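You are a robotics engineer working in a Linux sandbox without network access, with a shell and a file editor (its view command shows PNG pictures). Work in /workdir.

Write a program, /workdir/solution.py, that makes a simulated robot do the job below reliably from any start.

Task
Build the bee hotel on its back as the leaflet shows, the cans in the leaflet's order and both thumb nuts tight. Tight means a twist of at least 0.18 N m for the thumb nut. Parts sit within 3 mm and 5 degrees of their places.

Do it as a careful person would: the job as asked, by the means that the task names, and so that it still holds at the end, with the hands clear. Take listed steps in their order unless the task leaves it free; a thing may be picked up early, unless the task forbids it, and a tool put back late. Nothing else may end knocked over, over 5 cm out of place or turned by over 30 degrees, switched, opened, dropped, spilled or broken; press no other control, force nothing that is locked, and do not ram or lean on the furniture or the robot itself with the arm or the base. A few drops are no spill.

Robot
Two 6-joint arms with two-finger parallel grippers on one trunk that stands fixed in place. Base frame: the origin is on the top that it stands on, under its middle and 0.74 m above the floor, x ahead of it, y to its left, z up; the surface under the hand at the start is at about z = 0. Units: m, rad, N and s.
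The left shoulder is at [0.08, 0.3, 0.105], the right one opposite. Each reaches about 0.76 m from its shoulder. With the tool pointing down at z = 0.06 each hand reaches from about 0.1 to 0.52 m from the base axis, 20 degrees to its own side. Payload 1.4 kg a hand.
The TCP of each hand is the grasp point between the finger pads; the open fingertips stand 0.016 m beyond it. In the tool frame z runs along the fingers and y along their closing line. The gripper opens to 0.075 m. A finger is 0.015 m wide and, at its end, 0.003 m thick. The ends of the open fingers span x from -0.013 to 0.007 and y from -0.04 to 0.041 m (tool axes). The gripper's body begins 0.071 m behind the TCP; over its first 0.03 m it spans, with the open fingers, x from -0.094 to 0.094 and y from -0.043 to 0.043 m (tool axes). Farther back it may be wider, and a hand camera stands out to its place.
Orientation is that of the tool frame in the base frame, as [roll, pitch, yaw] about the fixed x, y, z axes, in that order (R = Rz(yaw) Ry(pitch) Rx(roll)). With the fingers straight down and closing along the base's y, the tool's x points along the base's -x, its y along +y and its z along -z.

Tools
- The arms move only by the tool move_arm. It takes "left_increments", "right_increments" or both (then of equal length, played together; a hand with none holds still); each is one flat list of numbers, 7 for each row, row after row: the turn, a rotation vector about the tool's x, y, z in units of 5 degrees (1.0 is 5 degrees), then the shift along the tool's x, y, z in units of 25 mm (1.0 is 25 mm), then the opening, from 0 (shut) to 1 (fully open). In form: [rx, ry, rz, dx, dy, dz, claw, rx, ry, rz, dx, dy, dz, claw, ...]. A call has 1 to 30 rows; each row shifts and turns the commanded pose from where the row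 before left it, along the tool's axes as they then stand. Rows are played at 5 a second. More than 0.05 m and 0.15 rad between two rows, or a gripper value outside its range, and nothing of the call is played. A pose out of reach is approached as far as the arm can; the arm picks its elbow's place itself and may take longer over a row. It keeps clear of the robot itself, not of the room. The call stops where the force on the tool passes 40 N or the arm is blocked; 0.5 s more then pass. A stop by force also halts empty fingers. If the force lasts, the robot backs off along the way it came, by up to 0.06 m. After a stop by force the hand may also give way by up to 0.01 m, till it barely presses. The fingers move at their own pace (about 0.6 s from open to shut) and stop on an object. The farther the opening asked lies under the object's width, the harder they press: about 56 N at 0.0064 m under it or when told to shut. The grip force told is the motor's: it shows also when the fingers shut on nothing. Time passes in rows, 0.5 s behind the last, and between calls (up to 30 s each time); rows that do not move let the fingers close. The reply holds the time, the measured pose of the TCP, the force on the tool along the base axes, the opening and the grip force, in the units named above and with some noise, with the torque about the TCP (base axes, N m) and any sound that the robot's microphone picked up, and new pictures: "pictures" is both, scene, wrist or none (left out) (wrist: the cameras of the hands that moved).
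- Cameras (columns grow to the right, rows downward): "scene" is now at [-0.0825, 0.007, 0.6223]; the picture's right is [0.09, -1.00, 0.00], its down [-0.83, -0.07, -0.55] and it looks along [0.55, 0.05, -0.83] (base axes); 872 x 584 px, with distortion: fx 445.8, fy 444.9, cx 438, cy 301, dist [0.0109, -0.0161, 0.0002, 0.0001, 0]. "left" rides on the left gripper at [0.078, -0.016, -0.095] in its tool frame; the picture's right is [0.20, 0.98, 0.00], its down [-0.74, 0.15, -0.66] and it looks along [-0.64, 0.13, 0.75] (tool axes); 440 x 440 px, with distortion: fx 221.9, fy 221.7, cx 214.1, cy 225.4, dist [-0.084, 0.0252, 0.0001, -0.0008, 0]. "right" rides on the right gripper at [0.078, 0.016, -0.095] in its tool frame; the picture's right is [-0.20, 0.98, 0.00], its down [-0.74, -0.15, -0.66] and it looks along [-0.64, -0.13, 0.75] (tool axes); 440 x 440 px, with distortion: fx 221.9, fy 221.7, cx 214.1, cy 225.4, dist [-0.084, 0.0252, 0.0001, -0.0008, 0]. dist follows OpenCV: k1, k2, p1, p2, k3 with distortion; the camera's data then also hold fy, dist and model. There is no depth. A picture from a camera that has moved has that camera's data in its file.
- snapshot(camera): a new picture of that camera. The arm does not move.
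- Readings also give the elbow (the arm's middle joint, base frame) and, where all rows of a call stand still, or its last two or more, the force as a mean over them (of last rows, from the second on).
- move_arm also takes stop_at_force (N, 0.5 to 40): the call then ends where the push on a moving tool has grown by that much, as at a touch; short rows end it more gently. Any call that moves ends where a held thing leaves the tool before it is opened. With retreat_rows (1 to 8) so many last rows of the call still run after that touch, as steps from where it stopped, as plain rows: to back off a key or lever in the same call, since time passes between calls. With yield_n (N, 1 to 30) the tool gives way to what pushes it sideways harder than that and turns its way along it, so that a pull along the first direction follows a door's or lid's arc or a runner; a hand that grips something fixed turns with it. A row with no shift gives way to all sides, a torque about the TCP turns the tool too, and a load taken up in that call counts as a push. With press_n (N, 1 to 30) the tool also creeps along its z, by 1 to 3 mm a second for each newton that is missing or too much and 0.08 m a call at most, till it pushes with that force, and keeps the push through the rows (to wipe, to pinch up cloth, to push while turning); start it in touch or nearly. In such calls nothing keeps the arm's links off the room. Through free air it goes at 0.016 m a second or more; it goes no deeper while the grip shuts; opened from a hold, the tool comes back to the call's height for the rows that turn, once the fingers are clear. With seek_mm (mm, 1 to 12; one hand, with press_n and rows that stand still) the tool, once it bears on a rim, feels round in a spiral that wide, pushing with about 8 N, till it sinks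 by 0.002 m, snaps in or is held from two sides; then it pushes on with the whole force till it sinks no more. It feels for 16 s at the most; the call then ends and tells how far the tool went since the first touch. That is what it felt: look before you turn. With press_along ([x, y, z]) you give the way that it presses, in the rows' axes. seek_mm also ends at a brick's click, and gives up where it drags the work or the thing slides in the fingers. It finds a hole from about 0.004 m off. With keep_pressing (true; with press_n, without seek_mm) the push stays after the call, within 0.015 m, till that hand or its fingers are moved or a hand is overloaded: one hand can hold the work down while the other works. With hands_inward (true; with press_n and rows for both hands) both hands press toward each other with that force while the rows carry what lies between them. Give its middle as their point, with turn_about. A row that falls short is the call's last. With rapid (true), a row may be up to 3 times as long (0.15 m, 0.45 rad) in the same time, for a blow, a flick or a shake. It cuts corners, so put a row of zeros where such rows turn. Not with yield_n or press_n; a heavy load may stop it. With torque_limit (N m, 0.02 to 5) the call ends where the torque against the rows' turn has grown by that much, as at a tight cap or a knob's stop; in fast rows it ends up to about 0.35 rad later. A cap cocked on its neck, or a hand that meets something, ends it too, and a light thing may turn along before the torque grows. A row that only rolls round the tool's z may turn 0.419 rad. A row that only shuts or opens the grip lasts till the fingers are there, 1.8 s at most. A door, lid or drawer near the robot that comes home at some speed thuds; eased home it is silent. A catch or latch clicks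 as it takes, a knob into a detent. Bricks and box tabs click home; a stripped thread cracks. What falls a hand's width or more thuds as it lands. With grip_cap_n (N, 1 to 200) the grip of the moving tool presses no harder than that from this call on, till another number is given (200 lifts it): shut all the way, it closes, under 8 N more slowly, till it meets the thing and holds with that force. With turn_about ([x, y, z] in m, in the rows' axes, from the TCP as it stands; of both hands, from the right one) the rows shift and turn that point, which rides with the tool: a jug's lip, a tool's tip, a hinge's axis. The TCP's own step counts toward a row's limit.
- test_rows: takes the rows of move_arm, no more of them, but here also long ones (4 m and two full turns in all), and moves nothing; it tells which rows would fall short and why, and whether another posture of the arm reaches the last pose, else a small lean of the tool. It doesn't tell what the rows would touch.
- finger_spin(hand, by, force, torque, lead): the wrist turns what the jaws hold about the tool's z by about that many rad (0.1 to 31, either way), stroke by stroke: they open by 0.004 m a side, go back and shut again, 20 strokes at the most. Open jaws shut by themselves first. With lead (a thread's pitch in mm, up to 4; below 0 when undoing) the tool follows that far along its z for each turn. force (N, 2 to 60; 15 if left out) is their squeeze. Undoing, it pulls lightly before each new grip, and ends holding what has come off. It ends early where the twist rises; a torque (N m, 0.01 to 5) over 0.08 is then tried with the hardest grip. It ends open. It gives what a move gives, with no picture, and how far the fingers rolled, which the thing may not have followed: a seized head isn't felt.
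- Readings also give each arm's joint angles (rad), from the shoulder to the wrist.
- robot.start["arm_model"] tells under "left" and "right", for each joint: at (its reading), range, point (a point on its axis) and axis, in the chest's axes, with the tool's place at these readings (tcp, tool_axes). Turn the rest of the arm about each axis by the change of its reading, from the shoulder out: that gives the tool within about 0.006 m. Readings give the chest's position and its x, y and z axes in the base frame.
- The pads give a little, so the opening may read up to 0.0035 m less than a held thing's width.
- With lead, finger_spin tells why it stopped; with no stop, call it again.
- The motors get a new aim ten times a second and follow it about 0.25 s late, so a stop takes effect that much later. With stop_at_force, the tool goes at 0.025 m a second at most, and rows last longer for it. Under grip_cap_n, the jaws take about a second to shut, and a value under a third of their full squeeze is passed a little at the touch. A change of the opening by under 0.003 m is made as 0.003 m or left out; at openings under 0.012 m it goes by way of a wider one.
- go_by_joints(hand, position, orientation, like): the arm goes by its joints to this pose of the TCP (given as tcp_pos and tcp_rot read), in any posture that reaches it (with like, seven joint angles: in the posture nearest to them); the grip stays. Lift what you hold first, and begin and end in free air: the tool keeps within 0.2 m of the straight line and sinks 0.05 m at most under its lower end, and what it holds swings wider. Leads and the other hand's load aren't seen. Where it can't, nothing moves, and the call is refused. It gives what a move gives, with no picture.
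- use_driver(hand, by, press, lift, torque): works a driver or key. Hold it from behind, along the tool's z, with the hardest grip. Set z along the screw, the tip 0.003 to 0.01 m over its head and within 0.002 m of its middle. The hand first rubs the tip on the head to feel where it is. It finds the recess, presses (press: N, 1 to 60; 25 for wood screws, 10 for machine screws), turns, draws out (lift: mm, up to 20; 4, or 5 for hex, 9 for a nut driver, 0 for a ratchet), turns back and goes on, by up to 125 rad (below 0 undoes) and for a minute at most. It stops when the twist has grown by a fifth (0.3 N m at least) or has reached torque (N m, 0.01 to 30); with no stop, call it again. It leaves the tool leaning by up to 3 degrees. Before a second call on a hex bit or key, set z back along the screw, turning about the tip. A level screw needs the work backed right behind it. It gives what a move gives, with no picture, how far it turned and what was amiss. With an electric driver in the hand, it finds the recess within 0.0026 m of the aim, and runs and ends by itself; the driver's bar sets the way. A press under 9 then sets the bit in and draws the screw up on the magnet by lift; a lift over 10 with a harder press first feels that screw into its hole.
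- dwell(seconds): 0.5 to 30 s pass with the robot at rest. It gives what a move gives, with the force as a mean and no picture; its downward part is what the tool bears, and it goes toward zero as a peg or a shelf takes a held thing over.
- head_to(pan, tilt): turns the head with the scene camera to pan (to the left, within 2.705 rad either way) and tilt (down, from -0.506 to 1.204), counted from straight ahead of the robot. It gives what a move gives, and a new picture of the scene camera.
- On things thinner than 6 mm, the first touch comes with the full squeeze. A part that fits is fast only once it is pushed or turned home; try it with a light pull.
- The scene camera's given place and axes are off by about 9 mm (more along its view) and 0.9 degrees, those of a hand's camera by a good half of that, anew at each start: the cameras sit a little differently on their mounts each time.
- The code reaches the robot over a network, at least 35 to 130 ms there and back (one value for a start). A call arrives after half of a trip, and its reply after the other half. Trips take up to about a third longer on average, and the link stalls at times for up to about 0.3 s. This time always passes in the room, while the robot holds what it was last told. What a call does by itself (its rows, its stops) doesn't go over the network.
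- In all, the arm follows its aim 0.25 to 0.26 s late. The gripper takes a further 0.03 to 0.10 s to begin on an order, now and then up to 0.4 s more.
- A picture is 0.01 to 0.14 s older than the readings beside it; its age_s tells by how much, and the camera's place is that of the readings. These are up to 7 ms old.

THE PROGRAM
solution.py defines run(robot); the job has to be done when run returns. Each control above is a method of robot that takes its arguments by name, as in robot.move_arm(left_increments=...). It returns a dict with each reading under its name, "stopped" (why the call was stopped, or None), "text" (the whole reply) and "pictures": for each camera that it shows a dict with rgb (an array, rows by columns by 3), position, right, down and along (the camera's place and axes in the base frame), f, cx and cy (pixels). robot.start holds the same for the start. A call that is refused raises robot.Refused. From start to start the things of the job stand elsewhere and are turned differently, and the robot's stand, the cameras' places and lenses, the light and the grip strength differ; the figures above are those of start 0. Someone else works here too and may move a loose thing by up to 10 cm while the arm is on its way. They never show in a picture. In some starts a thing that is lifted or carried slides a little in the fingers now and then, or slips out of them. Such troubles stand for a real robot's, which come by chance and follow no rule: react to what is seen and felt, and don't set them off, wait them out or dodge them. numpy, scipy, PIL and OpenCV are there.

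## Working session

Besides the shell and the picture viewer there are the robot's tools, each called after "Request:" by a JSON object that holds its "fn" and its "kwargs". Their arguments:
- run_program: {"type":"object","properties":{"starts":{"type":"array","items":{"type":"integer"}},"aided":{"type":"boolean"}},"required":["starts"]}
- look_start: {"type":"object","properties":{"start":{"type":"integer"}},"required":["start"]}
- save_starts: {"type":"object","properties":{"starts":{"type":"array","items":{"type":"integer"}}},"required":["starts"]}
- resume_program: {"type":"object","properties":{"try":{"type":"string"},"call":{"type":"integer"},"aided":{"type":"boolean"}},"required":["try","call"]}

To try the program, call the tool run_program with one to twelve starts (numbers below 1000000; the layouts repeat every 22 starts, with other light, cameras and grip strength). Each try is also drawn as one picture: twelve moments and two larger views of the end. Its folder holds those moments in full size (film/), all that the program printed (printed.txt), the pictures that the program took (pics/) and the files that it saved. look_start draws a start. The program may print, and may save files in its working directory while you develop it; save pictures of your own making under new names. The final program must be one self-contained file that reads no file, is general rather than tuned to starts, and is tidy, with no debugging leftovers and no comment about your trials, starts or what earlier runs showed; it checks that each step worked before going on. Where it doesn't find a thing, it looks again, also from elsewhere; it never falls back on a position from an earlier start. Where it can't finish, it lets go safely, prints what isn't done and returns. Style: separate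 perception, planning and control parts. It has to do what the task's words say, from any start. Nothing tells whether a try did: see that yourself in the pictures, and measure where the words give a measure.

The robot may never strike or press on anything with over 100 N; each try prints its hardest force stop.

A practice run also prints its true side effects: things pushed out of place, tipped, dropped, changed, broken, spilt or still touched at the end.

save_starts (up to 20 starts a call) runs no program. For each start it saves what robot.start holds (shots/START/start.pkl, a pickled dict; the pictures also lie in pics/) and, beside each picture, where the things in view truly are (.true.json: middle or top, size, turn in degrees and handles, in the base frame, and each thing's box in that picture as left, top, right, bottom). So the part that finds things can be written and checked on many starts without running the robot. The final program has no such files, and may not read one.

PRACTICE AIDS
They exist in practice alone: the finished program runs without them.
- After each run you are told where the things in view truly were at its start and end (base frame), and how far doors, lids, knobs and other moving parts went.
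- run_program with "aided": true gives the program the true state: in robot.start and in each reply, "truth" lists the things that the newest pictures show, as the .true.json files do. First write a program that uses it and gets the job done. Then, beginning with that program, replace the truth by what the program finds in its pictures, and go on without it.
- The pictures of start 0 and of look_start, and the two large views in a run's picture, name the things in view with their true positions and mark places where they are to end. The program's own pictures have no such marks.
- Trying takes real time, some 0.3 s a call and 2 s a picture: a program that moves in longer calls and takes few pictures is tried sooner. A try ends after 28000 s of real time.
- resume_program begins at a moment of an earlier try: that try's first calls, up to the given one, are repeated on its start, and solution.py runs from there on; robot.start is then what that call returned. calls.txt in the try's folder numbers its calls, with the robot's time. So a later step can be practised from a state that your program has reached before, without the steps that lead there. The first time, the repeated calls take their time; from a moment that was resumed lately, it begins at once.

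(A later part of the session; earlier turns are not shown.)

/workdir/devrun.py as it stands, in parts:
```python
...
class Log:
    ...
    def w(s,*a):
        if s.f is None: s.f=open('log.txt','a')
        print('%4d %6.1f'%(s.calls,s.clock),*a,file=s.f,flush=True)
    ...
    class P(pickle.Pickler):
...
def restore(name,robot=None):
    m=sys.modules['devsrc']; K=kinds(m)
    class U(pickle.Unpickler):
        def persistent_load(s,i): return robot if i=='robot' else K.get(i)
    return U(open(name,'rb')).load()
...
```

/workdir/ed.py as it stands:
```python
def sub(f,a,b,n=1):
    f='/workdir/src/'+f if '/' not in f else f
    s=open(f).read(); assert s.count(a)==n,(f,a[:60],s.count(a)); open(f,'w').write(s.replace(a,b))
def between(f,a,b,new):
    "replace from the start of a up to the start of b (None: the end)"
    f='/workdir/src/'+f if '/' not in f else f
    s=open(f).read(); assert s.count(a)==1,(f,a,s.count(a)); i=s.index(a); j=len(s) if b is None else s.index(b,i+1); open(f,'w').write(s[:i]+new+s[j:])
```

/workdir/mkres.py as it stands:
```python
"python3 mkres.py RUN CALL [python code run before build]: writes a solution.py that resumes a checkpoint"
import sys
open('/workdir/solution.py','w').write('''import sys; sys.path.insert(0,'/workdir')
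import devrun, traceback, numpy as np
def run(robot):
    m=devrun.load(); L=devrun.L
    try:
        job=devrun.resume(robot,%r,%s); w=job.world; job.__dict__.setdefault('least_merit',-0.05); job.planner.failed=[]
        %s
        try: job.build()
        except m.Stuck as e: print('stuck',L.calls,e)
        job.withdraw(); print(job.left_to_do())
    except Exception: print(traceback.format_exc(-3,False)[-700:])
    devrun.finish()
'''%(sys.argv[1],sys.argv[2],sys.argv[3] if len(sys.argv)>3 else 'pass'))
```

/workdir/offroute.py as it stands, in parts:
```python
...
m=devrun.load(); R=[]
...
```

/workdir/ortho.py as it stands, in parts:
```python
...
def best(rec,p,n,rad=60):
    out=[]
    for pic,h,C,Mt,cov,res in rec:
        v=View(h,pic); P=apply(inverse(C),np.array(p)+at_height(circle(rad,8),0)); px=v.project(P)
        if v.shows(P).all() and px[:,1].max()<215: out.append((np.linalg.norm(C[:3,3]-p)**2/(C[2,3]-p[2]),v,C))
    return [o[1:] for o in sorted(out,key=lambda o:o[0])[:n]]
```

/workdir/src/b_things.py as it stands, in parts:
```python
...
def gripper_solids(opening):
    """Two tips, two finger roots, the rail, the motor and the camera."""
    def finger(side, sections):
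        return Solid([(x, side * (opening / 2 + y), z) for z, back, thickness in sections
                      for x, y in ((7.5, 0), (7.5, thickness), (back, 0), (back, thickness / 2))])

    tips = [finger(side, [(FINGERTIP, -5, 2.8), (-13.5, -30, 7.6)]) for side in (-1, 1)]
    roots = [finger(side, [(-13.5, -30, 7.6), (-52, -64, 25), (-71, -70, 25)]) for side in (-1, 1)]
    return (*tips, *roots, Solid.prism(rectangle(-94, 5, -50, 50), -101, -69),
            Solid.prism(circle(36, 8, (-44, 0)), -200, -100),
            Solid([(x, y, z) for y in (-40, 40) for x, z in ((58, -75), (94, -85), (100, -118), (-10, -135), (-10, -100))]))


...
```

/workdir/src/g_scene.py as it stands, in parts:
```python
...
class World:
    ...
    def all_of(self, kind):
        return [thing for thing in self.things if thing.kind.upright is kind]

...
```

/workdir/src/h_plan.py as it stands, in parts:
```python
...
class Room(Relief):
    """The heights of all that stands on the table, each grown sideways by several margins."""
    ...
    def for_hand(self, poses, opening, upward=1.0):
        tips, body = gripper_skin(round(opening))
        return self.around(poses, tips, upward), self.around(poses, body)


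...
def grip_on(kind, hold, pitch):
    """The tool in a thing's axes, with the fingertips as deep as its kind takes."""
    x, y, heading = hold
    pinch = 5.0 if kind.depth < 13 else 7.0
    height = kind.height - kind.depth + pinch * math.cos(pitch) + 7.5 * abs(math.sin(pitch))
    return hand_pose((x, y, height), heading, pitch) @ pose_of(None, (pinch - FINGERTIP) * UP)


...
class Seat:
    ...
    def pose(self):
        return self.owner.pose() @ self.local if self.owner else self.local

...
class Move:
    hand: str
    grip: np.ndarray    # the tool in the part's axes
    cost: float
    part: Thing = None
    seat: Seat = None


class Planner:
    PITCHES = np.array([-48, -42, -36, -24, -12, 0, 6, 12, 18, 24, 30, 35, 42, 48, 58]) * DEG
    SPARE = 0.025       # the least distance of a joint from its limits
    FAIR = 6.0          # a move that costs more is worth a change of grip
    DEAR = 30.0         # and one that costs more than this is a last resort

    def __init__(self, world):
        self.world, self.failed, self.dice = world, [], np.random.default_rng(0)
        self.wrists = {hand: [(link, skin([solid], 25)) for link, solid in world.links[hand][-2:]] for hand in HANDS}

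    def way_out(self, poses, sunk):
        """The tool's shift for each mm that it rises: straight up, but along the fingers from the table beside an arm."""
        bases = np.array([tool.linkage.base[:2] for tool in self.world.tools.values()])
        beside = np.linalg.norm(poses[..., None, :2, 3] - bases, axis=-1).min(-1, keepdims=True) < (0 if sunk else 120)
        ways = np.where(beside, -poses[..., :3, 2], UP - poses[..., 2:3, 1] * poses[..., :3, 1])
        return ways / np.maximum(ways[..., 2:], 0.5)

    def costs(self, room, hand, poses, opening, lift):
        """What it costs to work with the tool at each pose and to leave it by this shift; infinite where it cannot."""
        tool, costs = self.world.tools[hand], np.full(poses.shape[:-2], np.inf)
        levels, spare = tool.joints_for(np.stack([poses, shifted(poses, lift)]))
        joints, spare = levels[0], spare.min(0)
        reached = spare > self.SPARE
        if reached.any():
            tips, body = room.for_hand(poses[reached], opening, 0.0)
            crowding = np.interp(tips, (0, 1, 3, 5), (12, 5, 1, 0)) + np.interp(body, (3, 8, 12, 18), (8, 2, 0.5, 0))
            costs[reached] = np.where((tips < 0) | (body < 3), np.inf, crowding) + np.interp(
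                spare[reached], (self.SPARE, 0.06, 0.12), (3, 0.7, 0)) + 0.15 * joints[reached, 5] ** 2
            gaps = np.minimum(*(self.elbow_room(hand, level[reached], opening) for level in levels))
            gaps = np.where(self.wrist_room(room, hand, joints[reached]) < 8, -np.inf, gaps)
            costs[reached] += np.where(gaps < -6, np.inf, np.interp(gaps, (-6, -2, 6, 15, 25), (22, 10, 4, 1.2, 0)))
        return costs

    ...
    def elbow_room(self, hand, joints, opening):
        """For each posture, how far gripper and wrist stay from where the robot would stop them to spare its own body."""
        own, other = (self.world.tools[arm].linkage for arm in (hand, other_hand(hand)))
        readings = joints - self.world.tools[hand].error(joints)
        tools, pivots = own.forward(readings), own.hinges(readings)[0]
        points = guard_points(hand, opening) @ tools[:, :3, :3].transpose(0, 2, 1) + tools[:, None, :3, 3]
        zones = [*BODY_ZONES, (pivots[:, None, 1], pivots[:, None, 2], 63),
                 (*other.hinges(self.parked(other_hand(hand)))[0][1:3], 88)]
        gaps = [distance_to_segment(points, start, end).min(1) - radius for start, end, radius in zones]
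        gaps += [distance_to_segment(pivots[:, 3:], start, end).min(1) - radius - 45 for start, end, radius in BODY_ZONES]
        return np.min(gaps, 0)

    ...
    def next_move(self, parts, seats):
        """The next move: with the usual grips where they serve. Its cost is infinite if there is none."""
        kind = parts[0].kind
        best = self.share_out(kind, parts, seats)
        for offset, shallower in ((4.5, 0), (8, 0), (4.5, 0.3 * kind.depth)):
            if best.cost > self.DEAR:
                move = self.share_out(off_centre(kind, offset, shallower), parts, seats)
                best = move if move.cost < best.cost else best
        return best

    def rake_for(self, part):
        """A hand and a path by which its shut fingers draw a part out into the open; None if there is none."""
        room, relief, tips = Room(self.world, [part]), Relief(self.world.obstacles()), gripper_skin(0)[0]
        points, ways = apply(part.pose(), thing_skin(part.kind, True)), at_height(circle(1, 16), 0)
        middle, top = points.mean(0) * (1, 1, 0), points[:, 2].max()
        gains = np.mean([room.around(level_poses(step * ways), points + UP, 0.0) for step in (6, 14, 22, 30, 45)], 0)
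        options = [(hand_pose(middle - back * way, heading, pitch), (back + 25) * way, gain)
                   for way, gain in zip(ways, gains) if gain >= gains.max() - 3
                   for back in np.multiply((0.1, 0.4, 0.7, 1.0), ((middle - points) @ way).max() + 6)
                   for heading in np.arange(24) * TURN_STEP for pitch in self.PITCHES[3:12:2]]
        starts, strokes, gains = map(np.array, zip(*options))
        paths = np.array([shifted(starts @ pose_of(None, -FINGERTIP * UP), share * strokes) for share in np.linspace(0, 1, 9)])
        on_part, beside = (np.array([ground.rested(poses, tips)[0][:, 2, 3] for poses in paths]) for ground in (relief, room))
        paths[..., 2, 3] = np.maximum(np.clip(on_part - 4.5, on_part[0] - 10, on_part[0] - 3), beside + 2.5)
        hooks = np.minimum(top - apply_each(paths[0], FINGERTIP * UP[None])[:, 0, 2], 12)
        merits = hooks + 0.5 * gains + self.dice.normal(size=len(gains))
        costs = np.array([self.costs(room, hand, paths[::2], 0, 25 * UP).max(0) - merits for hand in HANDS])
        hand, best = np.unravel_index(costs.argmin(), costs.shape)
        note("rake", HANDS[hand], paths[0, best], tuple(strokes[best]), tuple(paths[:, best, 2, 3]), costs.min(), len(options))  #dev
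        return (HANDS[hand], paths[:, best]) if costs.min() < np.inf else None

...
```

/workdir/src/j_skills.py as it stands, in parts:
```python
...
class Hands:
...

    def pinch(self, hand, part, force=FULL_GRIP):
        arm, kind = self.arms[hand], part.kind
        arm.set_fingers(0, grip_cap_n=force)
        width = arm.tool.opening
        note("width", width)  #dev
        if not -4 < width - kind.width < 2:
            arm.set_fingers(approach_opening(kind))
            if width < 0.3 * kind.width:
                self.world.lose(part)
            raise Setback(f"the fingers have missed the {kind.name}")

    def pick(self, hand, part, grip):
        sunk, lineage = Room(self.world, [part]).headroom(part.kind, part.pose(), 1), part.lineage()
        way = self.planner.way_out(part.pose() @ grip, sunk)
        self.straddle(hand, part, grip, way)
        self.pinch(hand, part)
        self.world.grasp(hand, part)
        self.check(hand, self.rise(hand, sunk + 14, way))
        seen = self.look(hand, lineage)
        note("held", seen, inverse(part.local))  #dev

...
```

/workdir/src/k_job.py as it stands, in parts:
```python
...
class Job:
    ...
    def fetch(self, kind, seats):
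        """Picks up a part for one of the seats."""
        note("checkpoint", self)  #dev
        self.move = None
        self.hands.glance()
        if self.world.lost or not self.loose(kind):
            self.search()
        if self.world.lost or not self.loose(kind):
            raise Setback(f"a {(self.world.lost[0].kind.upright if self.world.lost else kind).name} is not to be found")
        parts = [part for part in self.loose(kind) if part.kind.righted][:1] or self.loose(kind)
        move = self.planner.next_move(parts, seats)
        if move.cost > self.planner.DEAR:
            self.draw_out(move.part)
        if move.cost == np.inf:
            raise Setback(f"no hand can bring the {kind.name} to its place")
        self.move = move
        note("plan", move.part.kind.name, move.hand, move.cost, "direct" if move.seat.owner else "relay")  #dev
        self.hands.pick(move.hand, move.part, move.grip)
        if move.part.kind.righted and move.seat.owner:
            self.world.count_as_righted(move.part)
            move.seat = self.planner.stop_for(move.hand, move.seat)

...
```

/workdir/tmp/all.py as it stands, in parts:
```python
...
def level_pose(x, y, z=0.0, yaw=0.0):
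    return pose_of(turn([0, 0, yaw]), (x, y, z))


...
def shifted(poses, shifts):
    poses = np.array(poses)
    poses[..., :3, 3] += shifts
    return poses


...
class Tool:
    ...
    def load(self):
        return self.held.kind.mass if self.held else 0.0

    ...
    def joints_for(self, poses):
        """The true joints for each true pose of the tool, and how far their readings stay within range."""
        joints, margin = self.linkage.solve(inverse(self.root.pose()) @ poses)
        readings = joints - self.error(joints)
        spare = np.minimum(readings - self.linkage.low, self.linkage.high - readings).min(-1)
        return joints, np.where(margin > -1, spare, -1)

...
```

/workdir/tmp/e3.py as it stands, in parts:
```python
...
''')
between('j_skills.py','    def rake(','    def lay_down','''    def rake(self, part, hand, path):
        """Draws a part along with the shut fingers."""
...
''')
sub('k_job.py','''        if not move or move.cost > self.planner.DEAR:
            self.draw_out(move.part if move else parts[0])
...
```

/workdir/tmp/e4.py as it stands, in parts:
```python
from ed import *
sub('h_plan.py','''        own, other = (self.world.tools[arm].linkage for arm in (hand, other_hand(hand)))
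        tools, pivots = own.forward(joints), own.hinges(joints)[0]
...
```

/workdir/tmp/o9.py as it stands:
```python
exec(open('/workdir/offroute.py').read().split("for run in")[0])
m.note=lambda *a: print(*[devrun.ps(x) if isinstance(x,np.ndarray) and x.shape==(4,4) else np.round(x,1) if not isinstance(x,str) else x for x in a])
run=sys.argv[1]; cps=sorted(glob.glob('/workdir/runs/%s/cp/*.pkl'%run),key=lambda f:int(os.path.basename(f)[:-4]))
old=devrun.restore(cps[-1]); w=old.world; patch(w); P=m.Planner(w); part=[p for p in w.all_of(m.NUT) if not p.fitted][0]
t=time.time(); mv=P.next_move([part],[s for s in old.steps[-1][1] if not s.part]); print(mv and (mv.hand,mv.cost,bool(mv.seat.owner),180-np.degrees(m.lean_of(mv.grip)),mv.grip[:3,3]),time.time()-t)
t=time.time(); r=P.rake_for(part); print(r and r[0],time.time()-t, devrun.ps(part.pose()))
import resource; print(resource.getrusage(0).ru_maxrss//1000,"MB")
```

View /workdir/runs/040_start21/film.png

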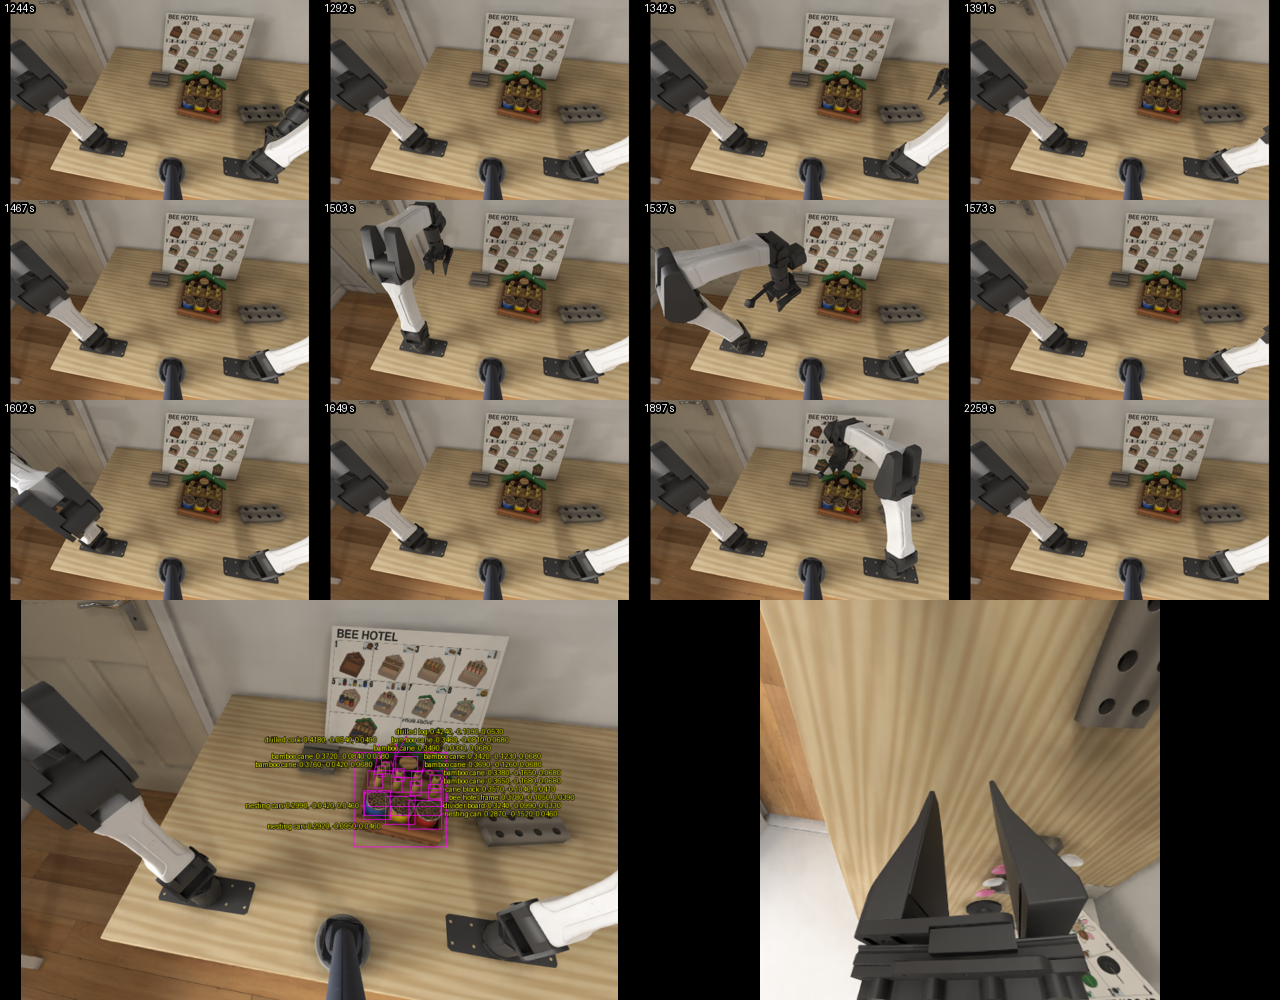

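```bash
cd /workdir; awk '$1>=941 && $1<=950' runs/040_start21/log.txt | cut -c1-330 | grep -v " see "; python3 lg.py 040_start21 1050 1300 -s -q | cut -c1-400 | head -20; ls runs/040_start21/ov | head -5; ls runs/040_start21/pics | head
```

```text
 941    0.0 plan thumb nut right 18.38 direct
 941    0.0 route right 120.62 1 1
 942 1275.7      mv r d [ 1.08  7.19 -6.54 -0.03 -0.65  0.38] err [ 0.65  0.06 -1.29  0.86 -0.45  0.32] bias [-0.2   0.7   0.7  -0.7   0.06 -0.15] F [-2.2, 0.4, 1.3]
 943 1275.7 pick thumb nut right [True] (111.9 -359.2 0.0 y-0.0 l0.0) pitch 42.00
 944 1276.8      mv r d [ 0.25 -0.41  4.83 -4.89 -0.14  0.07] err [ 0.14 -0.43 -0.68  0.52 -0.11  0.02] bias [-0.18  0.59  0.4  -0.53  0.05 -0.14] F [0.8, -1.0, -0.6]
 944 1276.8     settle 2.89 -2.12
 945 1277.6      mv r d [ 0.16 -0.43 -0.73  0.62 -0.13  0.01] err [ 0.24 -0.37  0.09  0.37 -0.17  0.1 ] bias [-0.15  0.51  0.38 -0.45  0.03 -0.13] F [-0.2, 0.0, 0.4]
 945 1277.6     settle 1.31 -1.76
 946 1277.6 pick thumb nut right [True] (112.0 -359.2 0.0 y-0.0 l0.0) pitch 42.00
 947 1279.1      mv r d [-0.33 -0.27  3.88 -3.56  0.23 -0.18] err [ 0.1  -0.24 -0.72  0.27  0.14 -0.15] bias [-0.15  0.51  0.38 -0.45  0.03 -0.13] F [1.2, 0.7, -0.7]
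 948 1279.9      mv r d [ 0.05 -0.15  0.46 -0.99  0.23 -0.22] err [-0.14  0.37 -0.   -0.4   0.12 -0.04] bias [-0.15  0.51  0.38 -0.45  0.03 -0.13] F [2.6, -0.5, 4.9]
 948 1279.9     settle 0.67 1.79
 949 1280.9   call move_arm {'right_increments': 2, 'grip_cap_n': 200} {'stopped': 'stopped in row 2 (right hand): the force on the tool passed its limit at 40 N (the readings are from after the stop); the commanded pose is now the measured one', 'stops so far': '1, the hardest at 40 N', 'stopped in row 2 (right hand)': 'the for
 949 1280.9 width 0.00
 950 1282.3   call move_arm {'right_increments': 2} {'stops so far': '1, the hardest at 40 N'} [0.5, -0.2, 0.3] [0.01, 0.0, -0.05] 0.0381
 950 1282.3 SETBACK the fingers have missed the thumb nut
adopt thumb nut (111.3 -355.5 0.0 y0.0 l0.0) merit -0.02 trace 2 nut 0.53/0.84 (110.2 -356.3 0.5 y-0.0 l1.0) head 0.52/0.51 (111.7 -354.0 1.2 y-117.7 l15.0) nut 0.54/0.46 (115.7 -344.1 3.0 y66.5 l33.3) 
1123 thumb nut right 34.07 OOR ref OOR OOR OOR D0.7 T 
1146 thumb nut right 0.95 on 0.43 1.16 pull 0.50 0.05 TTT 
1174 sweep right 24.00 120.00 6.1/08 6.1/07 5.8/05 5.5/-2 5.2/03 4.9/-2 4.6/05 4.3/05 3.9/03 3.6/03 3.3/05 3.0/08 2.7/07 2.4/02 2.0/01 1.7/07 1.4/06
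1000_right.jpg
1001_scene.jpg
1003_right.jpg
1004_scene.jpg
1006_right.jpg
1004_scene.json
1004_scene.png
1006_right.json
1006_right.png
1009_right.json
1009_right.png
1015_scene.json
1015_scene.png
1017_scene.json
1017_scene.png
```

```bash
cd /workdir; cat mont.py; ls runs/040_start21/ov | grep -E "^(94[0-9]|112[3-9]|113[0-5])_"; awk '$1>=1123 && $1<=1137' runs/040_start21/log.txt | cut -c1-230 | grep -v " see "; python3 - <<'EOF'
import pickle,numpy as np
R=pickle.load(open('/workdir/runs/040_start21/record.pkl','rb'))
for n,a,r in R[6:10]:
    print(n,{k:r[k] for k in r if k.startswith('right_') or 'stop' in k})
EOF
```

```text
import sys,cv2,numpy as np
def mont(ims,cols,out,scale=1,labels=None):
    r=[]
    for i,im in enumerate(ims):
        if isinstance(im,str):
            lab=im.split('/')[-1][:-4]; im=cv2.imread(im)
        else: lab=labels[i] if labels else str(i)
        if scale!=1: im=cv2.resize(im,None,fx=scale,fy=scale,interpolation=cv2.INTER_CUBIC if scale>1 else cv2.INTER_AREA)
        im=im.copy(); cv2.putText(im,lab,(4,16),0,0.55,(255,0,255),1,cv2.LINE_AA); r.append(im)
    h=max(i.shape[0] for i in r);w=max(i.shape[1] for i in r)
    r=[cv2.copyMakeBorder(i,0,h-i.shape[0],0,w-i.shape[1],0) for i in r]
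    while len(r)%cols: r.append(r[0]*0)
    cv2.imwrite(out,np.vstack([np.hstack(r[i:i+cols]) for i in range(0,len(r),cols)]))
if __name__=='__main__': mont(sys.argv[4:],int(sys.argv[2]),sys.argv[1],float(sys.argv[3]))
1123_t0left.jpg
1123_t1scene.jpg
1125_right.jpg
1127_right.jpg
1132_right.jpg
1135_right.jpg
941_scene.jpg
943_right.jpg
946_right.jpg
1123 1649.1   trace 2 nut 0.53/0.84 (110.2 -356.3 0.5 y-0.0 l1.0) head 0.52/0.51 (111.7 -354.0 1.2 y-117.7 l15.0) nut 0.54/0.46 (115.7 -344.1 3.0 y66.5 l33.3)
1123 1649.1 rake left (114.7 -356.4 26.2 y180.0 l156.0) [26.88  0.    0.  ] [26.15 26.15 26.15 21.07 21.07 21.07 21.07 20.65 20.65] inf 1920
1123 1649.1 plan thumb nut right 34.07 direct
1123 1649.1 route right 571.04 1 33
1124 1681.8   call move_arm {'right_increments': 10} {'right hand out of reach, approached as far as the arm can': "row 10 (row 10: the arm would meet the robot's body; short by 0.012 m and 0.07 rad)", 'stops so far': '1, the hard
1124 1681.8      mv r d [29.62 12.79 35.77 -4.99  3.48 -2.75] err [ 2.05 -0.29  1.83  0.71 -0.56  0.07] bias [-0.15  0.51  0.38 -0.45  0.03 -0.13] F [0.0, 0.1, 0.6]
1125 1681.8 pick thumb nut right [True] (110.7 -356.3 0.0 y-0.0 l0.0) pitch 42.00
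1125 1681.8 refused it found no way there; nothing moved
1126 1682.9   call move_arm {'right_increments': 1} {'right hand out of reach, approached as far as the arm can': "row 1 (row 1: the arm would meet the robot's body; short by 0.025 m and 0.052 rad)", 'stops so far': '1, the hardes
1126 1682.9      mv r d [ 2.1   2.71  3.36 -3.79 -0.82  0.18] err [ 1.97  2.63  3.01 -3.7  -0.78  0.12] bias [-0.15  0.51  0.38 -0.45  0.03 -0.13] F [-0.7, 0.2, 0.4]
1126 1682.9     settle 10.76 15.85
1127 1682.9 pick thumb nut right [True] (110.7 -356.2 0.0 y-0.0 l0.0) pitch 42.00
1128 1684.0   call move_arm {'right_increments': 4} {'right hand out of reach, approached as far as the arm can': "row 1 (row 1: the arm would meet the robot's body; short by 0.013 m and 0.035 rad)", 'stops so far': '1, the hardes
1128 1684.0      mv r d [ 1.98  4.71  3.91 -6.66 -0.8   0.12] err [ 1.96  4.72  3.89 -6.66 -0.78  0.11] bias [-0.15  0.51  0.38 -0.45  0.03 -0.13] F [0.4, -0.9, -0.2]
1129 1684.8   call go_by_joints {'hand': 'right', 'position': [0.11869689022540736, -0.3594413972116816, 0.024234641105024053], 'orientation': [-3.0967776121946966, -0.7942817748862953, 2.59044914366875], 'like': [-0.6055229068009
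1129 1684.8      mv r d [ 1.96  5.42  4.15 -7.61 -0.78  0.1 ] err [ 0.18  0.14  0.24 -0.87 -0.07 -0.11] bias [-0.15  0.51  0.38 -0.45  0.03 -0.13] F [1.8, -2.3, 7.3]
1129 1684.8     settle 0.92 3.12
1130 1686.0   call move_arm {'right_increments': 2, 'grip_cap_n': 200} {'stops so far': '1, the hardest at 40 N'} [1.0, -2.3, 8.0] [-0.5, -0.88, -0.21] 0.0238
1130 1686.0 width 23.80
1131 1686.8   call move_arm {'right_increments': 5} {'right hand out of reach, approached as far as the arm can': "row 1 (row 1: the arm would meet the robot's body; short by 0.006 m and 0.0 rad)", 'stops so far': '1, the hardest 
1131 1686.8      mv r d [ 0.07 -6.67 -3.5  10.14 -0.06  0.05] err [ 0.12 -6.56 -3.44 10.02 -0.01  0.01] bias [-0.15  0.51  0.38 -0.45  0.03 -0.13] F [0.4, -0.1, -1.0]
1132 1686.8 held [True] (12.3 -7.2 23.2 y149.7 l137.6)
1132 1686.8 place thumb nut (190.0 -180.0 0.0 y0.0 l0.0) clear 0.00
1132 1686.8 route right 2203.25 3 34
1133 1699.5   call move_arm {'right_increments': 30} {'stops so far': '1, the hardest at 40 N'} [1.3, 0.4, 1.4] [-0.02, 0.02, 0.01] 0.0238
1134 1703.3   call move_arm {'right_increments': 16} {'stops so far': '1, the hardest at 40 N'} [0.1, 0.0, -0.3] [-0.04, 0.08, -0.02] 0.0238
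1134 1703.3      mv r d [113.22  -0.41  -6.84  -1.54  22.87 -30.5 ] err [ 0.35 -0.39 -0.2   0.37  0.16  0.27] bias [-0.15  0.51  0.38 -0.45  0.03 -0.13] F [0.1, 0.0, -0.3]
1136 1704.3   call go_by_joints {'hand': 'right', 'position': [0.18741176072216936, -0.17323112397639132, 0.03618575252791555], 'orientation': [3.1397233528642703, -0.7898045043367063, -1.0385981201400085], 'like': [1.370112100511
1136 1704.3      mv r d [ 0.47  0.56  0.17 -0.98  0.1   0.31] err [-0.05 -0.58 -0.37  0.71  0.09  0.02] bias [-0.14  0.29  0.31 -0.13  0.04 -0.12] F [0.8, 0.0, 0.1]
1136 1704.3     settle 0.97 -3.62
1137 1705.1   call go_by_joints {'hand': 'right', 'position': [0.19042355876407707, -0.1698059317020074, 0.04401741217686987], 'orientation': [-3.1203805146209636, -0.7684532186012181, -1.0652221685703374], 'like': [1.356563332025
1137 1705.1      mv r d [-0.26 -0.69 -0.42  0.81  0.1   0.02] err [ 0.2  -0.58  0.2   0.32  0.1   0.14] bias [-0.12  0.1   0.31 -0.09  0.04 -0.1 ] F [-0.3, 0.2, -1.2]
1137 1705.1     settle 1.02 -2.21
move_arm {'stopped': None, 'right_tcp_pos': [0.1229, -0.367, 0.0311], 'right_tcp_rot': [-3.086, -0.784, 2.58], 'right_contact_force': [1.2, 0.7, -0.7], 'right_torque': [0.01, 0.01, -0.03], 'right_gripper_width': 0.0381, 'right_gripper_force': 0.1, 'right_joint angles': [-0.621, 0.365, 0.0, 2.246, 1.309, 1.669, -0.042], 'right_elbow': [0.1529, -0.3659, 0.3521]}
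go_by_joints {'stopped': None, 'right_tcp_pos': [0.1225, -0.3669, 0.0299], 'right_tcp_rot': [-3.086, -0.773, 2.587], 'right_contact_force': [2.6, -0.5, 4.9], 'right_torque': [-0.37, -0.49, 0.1], 'right_gripper_width': 0.0381, 'right_gripper_force': 0.1, 'right_joint angles': [-0.618, 0.358, 0.0, 2.253, 1.3, 1.67, -0.045], 'right_elbow': [0.1519, -0.3651, 0.352]}
move_arm {'stopped': 'stopped in row 2 (right hand): the force on the tool passed its limit at 40 N (the readings are from after the stop); the commanded pose is now the measured one', 'right_tcp_pos': [0.1267, -0.3657, 0.0351], 'right_tcp_rot': [-3.103, -0.775, 2.58], 'right_contact_force': [0.9, 0.8, 1.0], 'right_mean force': [2.85, -1.3, 6.53], 'right_torque': [0.05, -0.03, 0.0], 'right_gripper_width': 0.0, 'right_gripper_force': 45.9, 'right_joint angles': [-0.62, 0.354, 0.0, 2.232, 1.328, 1.649, -0.04], 'right_elbow': [0.151, -0.3649, 0.3529], 'stops so far': '1, the hardest at 40 N', 'stopped in row 2 (right hand)': 'the force on the tool passed its limit at 40 N (the readings are from after the stop); the commanded pose is now the measured one'}
move_arm {'stopped': None, 'right_tcp_pos': [0.126, -0.367, 0.0353], 'right_tcp_rot': [-3.094, -0.777, 2.582], 'right_contact_force': [0.5, -0.2, 0.3], 'right_mean force': [0.49, -0.14, 0.56], 'right_torque': [0.01, 0.0, -0.05], 'right_gripper_width': 0.0381, 'right_gripper_force': 0.0, 'right_joint angles': [-0.618, 0.354, 0.0, 2.232, 1.328, 1.658, -0.042], 'right_elbow': [0.151, -0.3649, 0.3529], 'stops so far': '1, the hardest at 40 N'}
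```

```bash
cd /workdir; sed -i 's/Solid.prism(rectangle(-94, 5, -50, 50), -101, -69)/Solid.prism(rectangle(-108, 5, -50, 50), -101, -69)/' src/b_things.py; cat > tmp/o11.py <<'EOF'
exec(open('/workdir/offroute.py').read().split("for run in")[0])
import itertools
old=devrun.restore('/workdir/runs/037_start21/cp/940.pkl'); w=old.world; P=m.Planner(w); tool=w.tools['right']
part=[p for p in w.all_of(m.NUT) if not p.fitted][0]
room=m.Room(w)
for p,off,up in itertools.product((-36,-39,-42),(0,4.5,8),(0,3)):
    o=[]
    for hd in (300,315,330,345,360):
        g=m.grip_on(m.NUT,(off*np.cos(np.radians(hd)),off*np.sin(np.radians(hd)),np.radians(hd)),np.radians(p)); pose=m.level_pose(*part.pose()[:2,3],up)@g
        way=P.way_out(pose,0); poses=np.array([m.shifted(pose,s*way) for s in (0,22,35)]); j,sp=tool.joints_for(poses)
        t,b=room.for_hand(poses[:1],38,0.); o.append('%d: t%d b%d %s'%(hd,t[0],b[0],P.elbow_room('right',j,38).round().astype(int)))
    print(p,off,up,*o,sep=' | ')
EOF
python3 tmp/o11.py; python3 tmp/o9.py 037_start21
```

```text
-36 | 0 | 0 | 300: t-1 b8 [-24 -11   2] | 315: t-1 b12 [-16   0  12] | 330: t-1 b8 [-10   1   8] | 345: t1 b3 [-14  -2   4] | 360: t5 b-1 [-16  -5   1]
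-36 | 0 | 3 | 300: t-1 b8 [-25 -10   3] | 315: t-1 b12 [-16   0  12] | 330: t-1 b8 [-10   1   8] | 345: t1 b5 [-14  -2   4] | 360: t5 b-1 [-16  -5   1]
-36 | 4.5 | 0 | 300: t-1 b8 [-21  -7   6] | 315: t-1 b12 [-12   4  14] | 330: t0 b8 [-7  4 10] | 345: t5 b3 [-11   0   6] | 360: t5 b0 [-13  -3   3]
-36 | 4.5 | 3 | 300: t-1 b8 [-22  -6   7] | 315: t-1 b12 [-12   4  15] | 330: t0 b12 [-7  4 10] | 345: t5 b5 [-11   0   7] | 360: t5 b0 [-13  -3   3]
-36 | 8 | 0 | 300: t-1 b12 [-18  -4   9] | 315: t-1 b12 [-9  7 16] | 330: t3 b8 [-4  6 12] | 345: t5 b5 [-8  2  8] | 360: t5 b3 [-11  -1   5]
-36 | 8 | 3 | 300: t-1 b12 [-19  -3  10] | 315: t-1 b12 [-9  8 16] | 330: t3 b12 [-4  6 12] | 345: t5 b5 [-8  3  9] | 360: t5 b3 [-11  -1   5]
-39 | 0 | 0 | 300: t-1 b5 [-23  -9   5] | 315: t-1 b5 [-15   2  15] | 330: t-1 b5 [-7  5 11] | 345: t1 b2 [-11   1   7] | 360: t5 b2 [-13  -2   4]
-39 | 0 | 3 | 300: t-1 b8 [-24  -8   6] | 315: t-1 b8 [-15   3  15] | 330: t-1 b8 [-7  5 11] | 345: t1 b5 [-11   1   7] | 360: t5 b2 [-13  -2   4]
-39 | 4.5 | 0 | 300: t-1 b5 [-20  -5   9] | 315: t-1 b5 [-11   6  18] | 330: t0 b5 [-4  8 14] | 345: t5 b2 [-8  4 10] | 360: t5 b2 [-11   0   6]
-39 | 4.5 | 3 | 300: t-1 b8 [-21  -4  10] | 315: t-1 b8 [-11   7  18] | 330: t0 b8 [-4  8 14] | 345: t5 b5 [-8  4 10] | 360: t5 b5 [-11   0   6]
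-39 | 8 | 0 | 300: t-1 b5 [-18  -2  12] | 315: t-1 b5 [-8 10 19] | 330: t3 b5 [-1 10 16] | 345: t5 b2 [-5  6 12] | 360: t5 b2 [-9  2  8]
-39 | 8 | 3 | 300: t-1 b8 [-18  -1  13] | 315: t-1 b8 [-8 10 19] | 330: t3 b8 [-1 10 16] | 345: t5 b5 [-5  6 12] | 360: t5 b5 [-9  2  8]
-42 | 0 | 0 | 300: t-1 b-1 [-23  -6   8] | 315: t-1 b-1 [-14   5  18] | 330: t-1 b-1 [-5  8 15] | 345: t1 b-1 [-8  4 11] | 360: t5 b-1 [-11   0   7]
-42 | 0 | 3 | 300: t-1 b2 [-23  -6  10] | 315: t-1 b2 [-14   5  18] | 330: t-1 b2 [-5  8 14] | 345: t2 b0 [-8  4 11] | 360: t5 b0 [-11   1   7]
-42 | 4.5 | 0 | 300: t-1 b-1 [-19  -2  12] | 315: t-1 b-1 [-10   9  21] | 330: t0 b-1 [ 0 11 17] | 345: t5 b-1 [-5  7 13] | 360: t5 b-1 [-8  3  9]
-42 | 4.5 | 3 | 300: t-1 b2 [-20  -2  13] | 315: t-1 b2 [-10  10  21] | 330: t0 b2 [-1 11 17] | 345: t5 b-1 [-5  7 13] | 360: t5 b-1 [-8  3  9]
-42 | 8 | 0 | 300: t-1 b-1 [-17   1  15] | 315: t-1 b-1 [-7 12 22] | 330: t3 b-1 [ 2 13 19] | 345: t5 b-1 [-2  9 15] | 360: t5 b-1 [-6  5 11]
-42 | 8 | 3 | 300: t-1 b2 [-17   1  16] | 315: t-1 b2 [-7 13 22] | 330: t3 b2 [ 2 13 18] | 345: t5 b-1 [-2  9 15] | 360: t5 b-1 [-6  5 11]
('right', np.float64(27.44988356871543), False, np.float64(36.0), array([12.53, -7.23, 20.85])) 27.881619930267334
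rake left (116.6 -359.4 26.2 y180.0 l156.0) [26.9  0.   0. ] [26.2 26.2 26.2 21.1 21.1 21.1 21.1 20.7 20.7] inf 2400
None 1.333259105682373 (112.1 -359.3 0.1 y-0.0 l0.0)
279 MB
```

```bash
cd /workdir; cat > tmp/e1.py <<'EOF'
from ed import *
sub('h_plan.py','''    seat: Seat = None


class Planner''','''    seat: Seat = None
    squeeze: float = FULL_GRIP


class Planner''')
sub('h_plan.py','''                best = move if move.cost < best.cost else best
        return best

    def rake_for''','''                best = replace(move, squeeze=self.EDGE_GRIP) if move.cost < best.cost else best
        return best

    def rake_for''')
sub('h_plan.py','''a last resort

    def __init__''','''a last resort
    EDGE_GRIP = 20      # N, for a part that sits near an edge of the pads

    def __init__''')
sub('j_skills.py','''    def pinch(self, hand, part, force=FULL_GRIP):''','''    def pinch(self, hand, part, force):''')
sub('j_skills.py','''    def pick(self, hand, part, grip):
        sunk,''','''    def pick(self, move):
        hand, part, grip = move.hand, move.part, move.grip
        sunk,''')
sub('j_skills.py','''        self.pinch(hand, part)
''','''        self.pinch(hand, part, move.squeeze)
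''')
sub('k_job.py','''self.hands.pick(move.hand, move.part, move.grip)''','''self.hands.pick(move)''')
EOF
PYTHONPATH=. python3 tmp/e1.py; grep -n "\.pick(\|pinch(" src/* offroute.py; python3 mkres.py 037_start21 940 "job.PATIENCE=3; [a.__dict__.setdefault('barred',False) for a in job.hands.arms.values()]; m.Screwing.run=lambda s: setattr(s.seat,'tight',True)"
```

```text
src/g_scene.py:28:    def at_pinch(self, covariance):
src/g_scene.py:36:            return self.at_pinch(spread((0.1, 3, 0.1), (1.5, 0.1, 2)))
src/g_scene.py:143:        self.belief.loosen(part.span, part.at_pinch(spread((1.2, 1.0, 2.0 if part.kind.period else 0.01), (0.6, 1.5, 0.4))))
src/j_skills.py:119:    def pinch(self, hand, part, force):
src/j_skills.py:135:        self.pinch(hand, part, move.squeeze)
src/j_skills.py:307:        self.world.belief.loosen(self.part.span, self.part.at_pinch(spread((0.1, 6, 0.1), 0.1)))
src/j_skills.py:371:        self.hands.pinch(self.hand, self.nut, force)
src/k_job.py:148:        self.hands.pick(move)
```

Request:
{"fn": "resume_program", "kwargs": {"try": "037_start21", "call": 940}}

```text
start 21: the program ran to its end; ended at 1482 s after 104 calls; force stops 0; side effects: none; picture: runs/041_start21/film.png
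truly, at the start (base frame, m): bee hotel frame middle [0.378, -0.104, 0.039], turned -95.0 degrees; divider board middle [0.442, 0.124, 0.031], turned -90.0 degrees; divider board middle [0.494, 0.124, 0.031], turned -90.0 degrees; cane block middle [0.353, 0.139, 0.031], turned -97.0 degrees; bamboo cane middle [0.286, -0.326, 0.042], turned -78.0 degrees; bamboo cane middle [0.327, -0.317, 0.042], turned -78.0 degrees; bamboo cane middle [0.295, -0.369, 0.042], turned -78.0 degrees; bamboo cane middle [0.337, -0.36, 0.042], turned -78.0 degrees; bamboo cane middle [0.305, -0.412, 0.042], turned -78.0 degrees; bamboo cane middle [0.346, -0.403, 0.042], turned -78.0 degrees; bamboo cane middle [0.314, -0.455, 0.042], turned -78.0 degrees; bamboo cane middle [0.355, -0.446, 0.042], turned -78.0 degrees; nesting can middle [0.202, 0.1, 0.036], turned -164.0 degrees; nesting can middle [0.264, 0.259, 0.036], turned -7.0 degrees; nesting can middle [0.453, 0.332, 0.036], turned -65.0 degrees; drilled log middle [0.138, -0.476, 0.027], turned -133.0 degrees
truly, at the end (base frame, m): bee hotel frame middle [0.378, -0.105, 0.039], turned -95.0 degrees; divider board middle [0.324, -0.099, 0.033], turned -95.0 degrees; cane block middle [0.357, -0.103, 0.041], turned -95.0 degrees; bamboo cane middle [0.368, -0.125, 0.068], turned -51.0 degrees; bamboo cane middle [0.375, -0.042, 0.068], turned -35.0 degrees; bamboo cane middle [0.372, -0.084, 0.068], turned -20.0 degrees; bamboo cane middle [0.365, -0.167, 0.068], turned -34.0 degrees; bamboo cane middle [0.341, -0.123, 0.068], turned -35.0 degrees; bamboo cane middle [0.349, -0.039, 0.068], turned -35.0 degrees; bamboo cane middle [0.346, -0.081, 0.068], turned -20.0 degrees; bamboo cane middle [0.338, -0.165, 0.068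], turned -50.0 degrees; nesting can middle [0.298, -0.042, 0.046], turned 176.0 degrees; nesting can middle [0.292, -0.095, 0.046], turned -72.0 degrees; nesting can middle [0.287, -0.152, 0.046], turned -116.0 degrees; drilled log middle [0.424, -0.109, 0.053], turned -116.0 degrees; drilled cork middle [0.418, -0.054, 0.049], turned 63.0 degrees
Trying again: the fingers do not get down beside the thumb nut.
Trying again: the fingers have missed the thumb nut.
Trying again: a thumb nut is not to be found.
stuck 1041 the work does not get on
['1 x thumb nut to place', '2 x thumb nut to tighten']
calls 1042 clock 1482.2 real 253 cpu 93
```

```bash
cd /workdir; awk '$1>=941 && $1<=966' runs/041_start21/log.txt | cut -c1-200 | grep -v " see \|sightings"; ls runs/041_start21/ov | grep -E "^9[4-7][0-9]_"
```

```text
 941    0.0 plan thumb nut right 27.33 relay
 941    0.0 route right 65.19 1 1
 942 1273.6      mv r d [ 0.77  0.26 -2.38 -3.35 -0.83 -0.31] err [ 0.62  0.05 -1.12  1.13 -0.3   0.32] bias [-0.2   0.7   0.7  -0.7   0.06 -0.15] F [-1.8, 0.2, 0.9]
 943 1273.6 pick thumb nut right [True] (112.2 -359.4 0.0 y-0.0 l0.0) pitch 36.00
 944 1274.7      mv r d [ 0.3   0.04  4.28 -4.11 -0.08  0.01] err [ 0.19 -0.3  -0.76  0.69  0.   -0.01] bias [-0.17  0.64  0.31 -0.38  0.05 -0.14] F [0.6, -0.5, 0.2]
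 944 1274.7     settle 2.77 -2.81
 945 1275.5      mv r d [ 0.18 -0.41 -0.82  0.78 -0.01  0.04] err [ 0.12 -0.36 -0.01  0.34 -0.1   0.06] bias [-0.15  0.56  0.29 -0.32  0.04 -0.13] F [-0.4, 0.1, -0.8]
 945 1275.5     settle 0.61 -1.52
 946 1275.5 pick thumb nut right [True] (112.2 -359.4 0.0 y-0.0 l0.0) pitch 36.00
 947 1276.7      mv r d [-0.39 -0.08  3.37 -3.4   0.31 -0.19] err [ 0.12 -0.06 -0.19 -0.13  0.21 -0.03] bias [-0.15  0.56  0.29 -0.32  0.04 -0.13] F [0.7, -0.4, 0.3]
 947 1276.7 refused it found no way there; nothing moved
 948 1277.6   call move_arm {'right_increments': 1} {'right hand out of reach, approached as far as the arm can': "row 1 (row 1: the arm would meet the robot's body; short by 0.006 m and 0.017 rad)"} 
 948 1277.6      mv r d [ 0.    0.17  0.87 -1.31  0.25 -0.09] err [ 0.04  0.12  0.82 -1.32  0.22 -0.07] bias [-0.15  0.56  0.29 -0.32  0.04 -0.13] F [1.0, -0.4, -0.3]
 948 1277.6     settle 1.28 4.27
 948 1277.6 SETBACK the fingers do not get down beside the thumb nut
 949 1278.6   call move_arm {'right_increments': 4} {'right hand out of reach, approached as far as the arm can': "row 2 (row 2: the arm would meet the robot's body; short by 0.009 m and 0.0 rad)"} [-
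 949 1278.6      mv r d [ 0.2  -5.24 -3.58  8.73 -0.15  0.13] err [ 0.24 -4.71 -3.28  7.79 -0.18  0.16] bias [-0.15  0.56  0.29 -0.32  0.04 -0.13] F [-0.6, -0.3, -0.8]
 949 1278.6 checkpoint
 950 1278.6 rake left (116.7 -359.5 26.2 y180.0 l156.0) [26.88  0.    0.  ] [26.15 26.15 26.15 21.07 21.07 21.07 20.65 20.65 20.65] inf 2400
 950 1278.6 plan thumb nut right 41.20 direct
 950 1278.6 route right 562.87 1 25
 951 1309.9      mv r d [ 1.03  0.29 -8.71  7.96 -0.44  0.56] err [ 0.39  0.19  0.4   0.04 -0.42  0.51] bias [-0.15  0.56  0.29 -0.32  0.04 -0.13] F [-1.5, 0.3, 0.6]
 952 1309.9 pick thumb nut right [True] (112.2 -359.3 0.0 y-0.0 l0.0) pitch 36.00
 953 1310.9      mv r d [ 0.06  0.12  5.82 -5.36 -0.25  0.31] err [ 0.02 -0.29 -0.45  0.32 -0.04  0.14] bias [-0.14  0.51  0.19 -0.28  0.04 -0.11] F [-0.3, -0.2, 0.8]
 953 1310.9     settle 1.97 -1.55
 954 1311.7      mv r d [ 0.03 -0.4  -0.5   0.42 -0.07  0.13] err [ 0.05 -0.25 -0.17  0.45 -0.13  0.12] bias [-0.13  0.46  0.16 -0.17  0.03 -0.1 ] F [0.2, -0.2, -1.1]
 954 1311.7     settle 0.37 -1.53
 955 1311.7 pick thumb nut right [True] (112.1 -359.3 0.0 y-0.0 l0.0) pitch 36.00
 956 1312.9      mv r d [-0.51  0.08  3.28 -3.23  0.29 -0.17] err [ 0.19 -0.04 -0.26  0.1   0.23  0.09] bias [-0.13  0.46  0.16 -0.17  0.03 -0.1 ] F [0.5, -0.4, -1.1]
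 956 1312.9 refused it found no way there; nothing moved
 957 1313.8   call move_arm {'right_increments': 1} {'right hand out of reach, approached as far as the arm can': "row 1 (row 1: the arm would meet the robot's body; short by 0.004 m and 0.017 rad)"} 
 957 1313.8      mv r d [ 0.35  0.13  0.78 -1.1   0.26  0.09] err [ 0.34  0.04  0.79 -1.07  0.26  0.09] bias [-0.13  0.46  0.16 -0.17  0.03 -0.1 ] F [-0.1, 0.5, -0.2]
 957 1313.8     settle 1.56 3.44
 958 1316.3   call move_arm {'right_increments': 2, 'grip_cap_n': 20} {'stopped': 'stopped in row 1 (right hand): the held thing left the tool; the commanded pose is now the measured one', 'stopped in
 958 1316.3 width 7.60
 959 1317.5 SETBACK the fingers have missed the thumb nut
 960 1318.5   call move_arm {'right_increments': 4} {'right hand out of reach, approached as far as the arm can': "row 2 (row 2: the arm would meet the robot's body; short by 0.003 m and 0.0 rad)"} [0
 960 1318.5      mv r d [ 0.2  -5.12 -3.57  8.59 -0.09  0.13] err [ 0.12 -3.29 -2.53  6.   -0.14  0.08] bias [-0.13  0.46  0.16 -0.17  0.03 -0.1 ] F [0.0, -0.2, 0.3]
 960 1318.5 checkpoint
 961 1318.5 route right 425.15 1 25
 962 1321.2   call move_arm {'right_increments': 10} {'right hand out of reach, approached as far as the arm can': 'row 9 (row 9: joint 4 at its end (1 is at the shoulder); short by 0.012 m and 0.035 
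 962 1321.2      mv r d [-29.32 -11.84 -37.76  11.93  -3.69   4.55] err [-3.31 -1.37 -3.35  1.25 -0.17  0.37] bias [-0.13  0.46  0.16 -0.17  0.03 -0.1 ] F [0.3, 0.1, -0.7]
 963 1322.5   call head_to {'pan': 0.45, 'tilt': 1.0} {}
 965 1324.9   call head_to {'pan': -0.45, 'tilt': 1.0} {}
941_scene.jpg
943_right.jpg
946_right.jpg
950_scene.jpg
952_right.jpg
955_right.jpg
961_scene.jpg
964_scene.jpg
966_scene.jpg
968_scene.jpg
971_left.jpg
974_t0left.jpg
974_t1scene.jpg
976_left.jpg
977_scene.jpg
979_left.jpg
```

```bash
cd /workdir; cat > tmp/e1.py <<'EOF'
from ed import *
sub('h_plan.py','((4.5, 0), (8, 0), (4.5, 0.3 * kind.depth))','((3.5, 0), (6, 0), (3.5, 0.3 * kind.depth))')
sub('h_plan.py','pivots[:, None, 2], 63)','pivots[:, None, 2], 60)')
sub('h_plan.py','np.where(gaps < -6, np.inf, np.interp(gaps, (-6, -2, 6, 15, 25), (22, 10, 4, 1.2, 0)))','np.where(gaps < -2, np.inf, np.interp(gaps, (-2, 1, 7, 16, 25), (20, 9, 4, 1.2, 0)))')
sub('h_plan.py','for pitch in self.PITCHES[3:12:2]]','for pitch in np.array((-42, -36, -24, 0, 12, 24, 35)) * DEG]')
EOF
PYTHONPATH=. python3 tmp/e1.py; python3 tmp/o9.py 037_start21;  python3 tmp/o9.py 036_start12
```

```text
('left', np.float64(inf), True, np.float64(48.0), array([ 8.17,  0.  , 19.78])) 33.77245092391968
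rake left (120.8 -359.4 24.7 y180.0 l138.0) [26.9  0.   0. ] [24.7 24.7 24.7 23.2 19.2 19.2 19.2 19.2 19.2] inf 3360
None 1.916491985321045 (112.1 -359.3 0.1 y-0.0 l0.0)
362 MB
('right', np.float64(12.805055333382787), False, np.float64(6.0), array([-3.29,  3.29, 23.35])) 38.113686323165894
rake right (372.7 -25.2 27.4 y105.0 l144.0) [ -0.  -26.8   0. ] [27.4 25.4 23.4 21.9 21.9 21.9 21.9 21.9 21.9] -6.8 1344
right 0.7918763160705566 (370.3 -14.6 4.3 y120.1 l32.2)
209 MB
```

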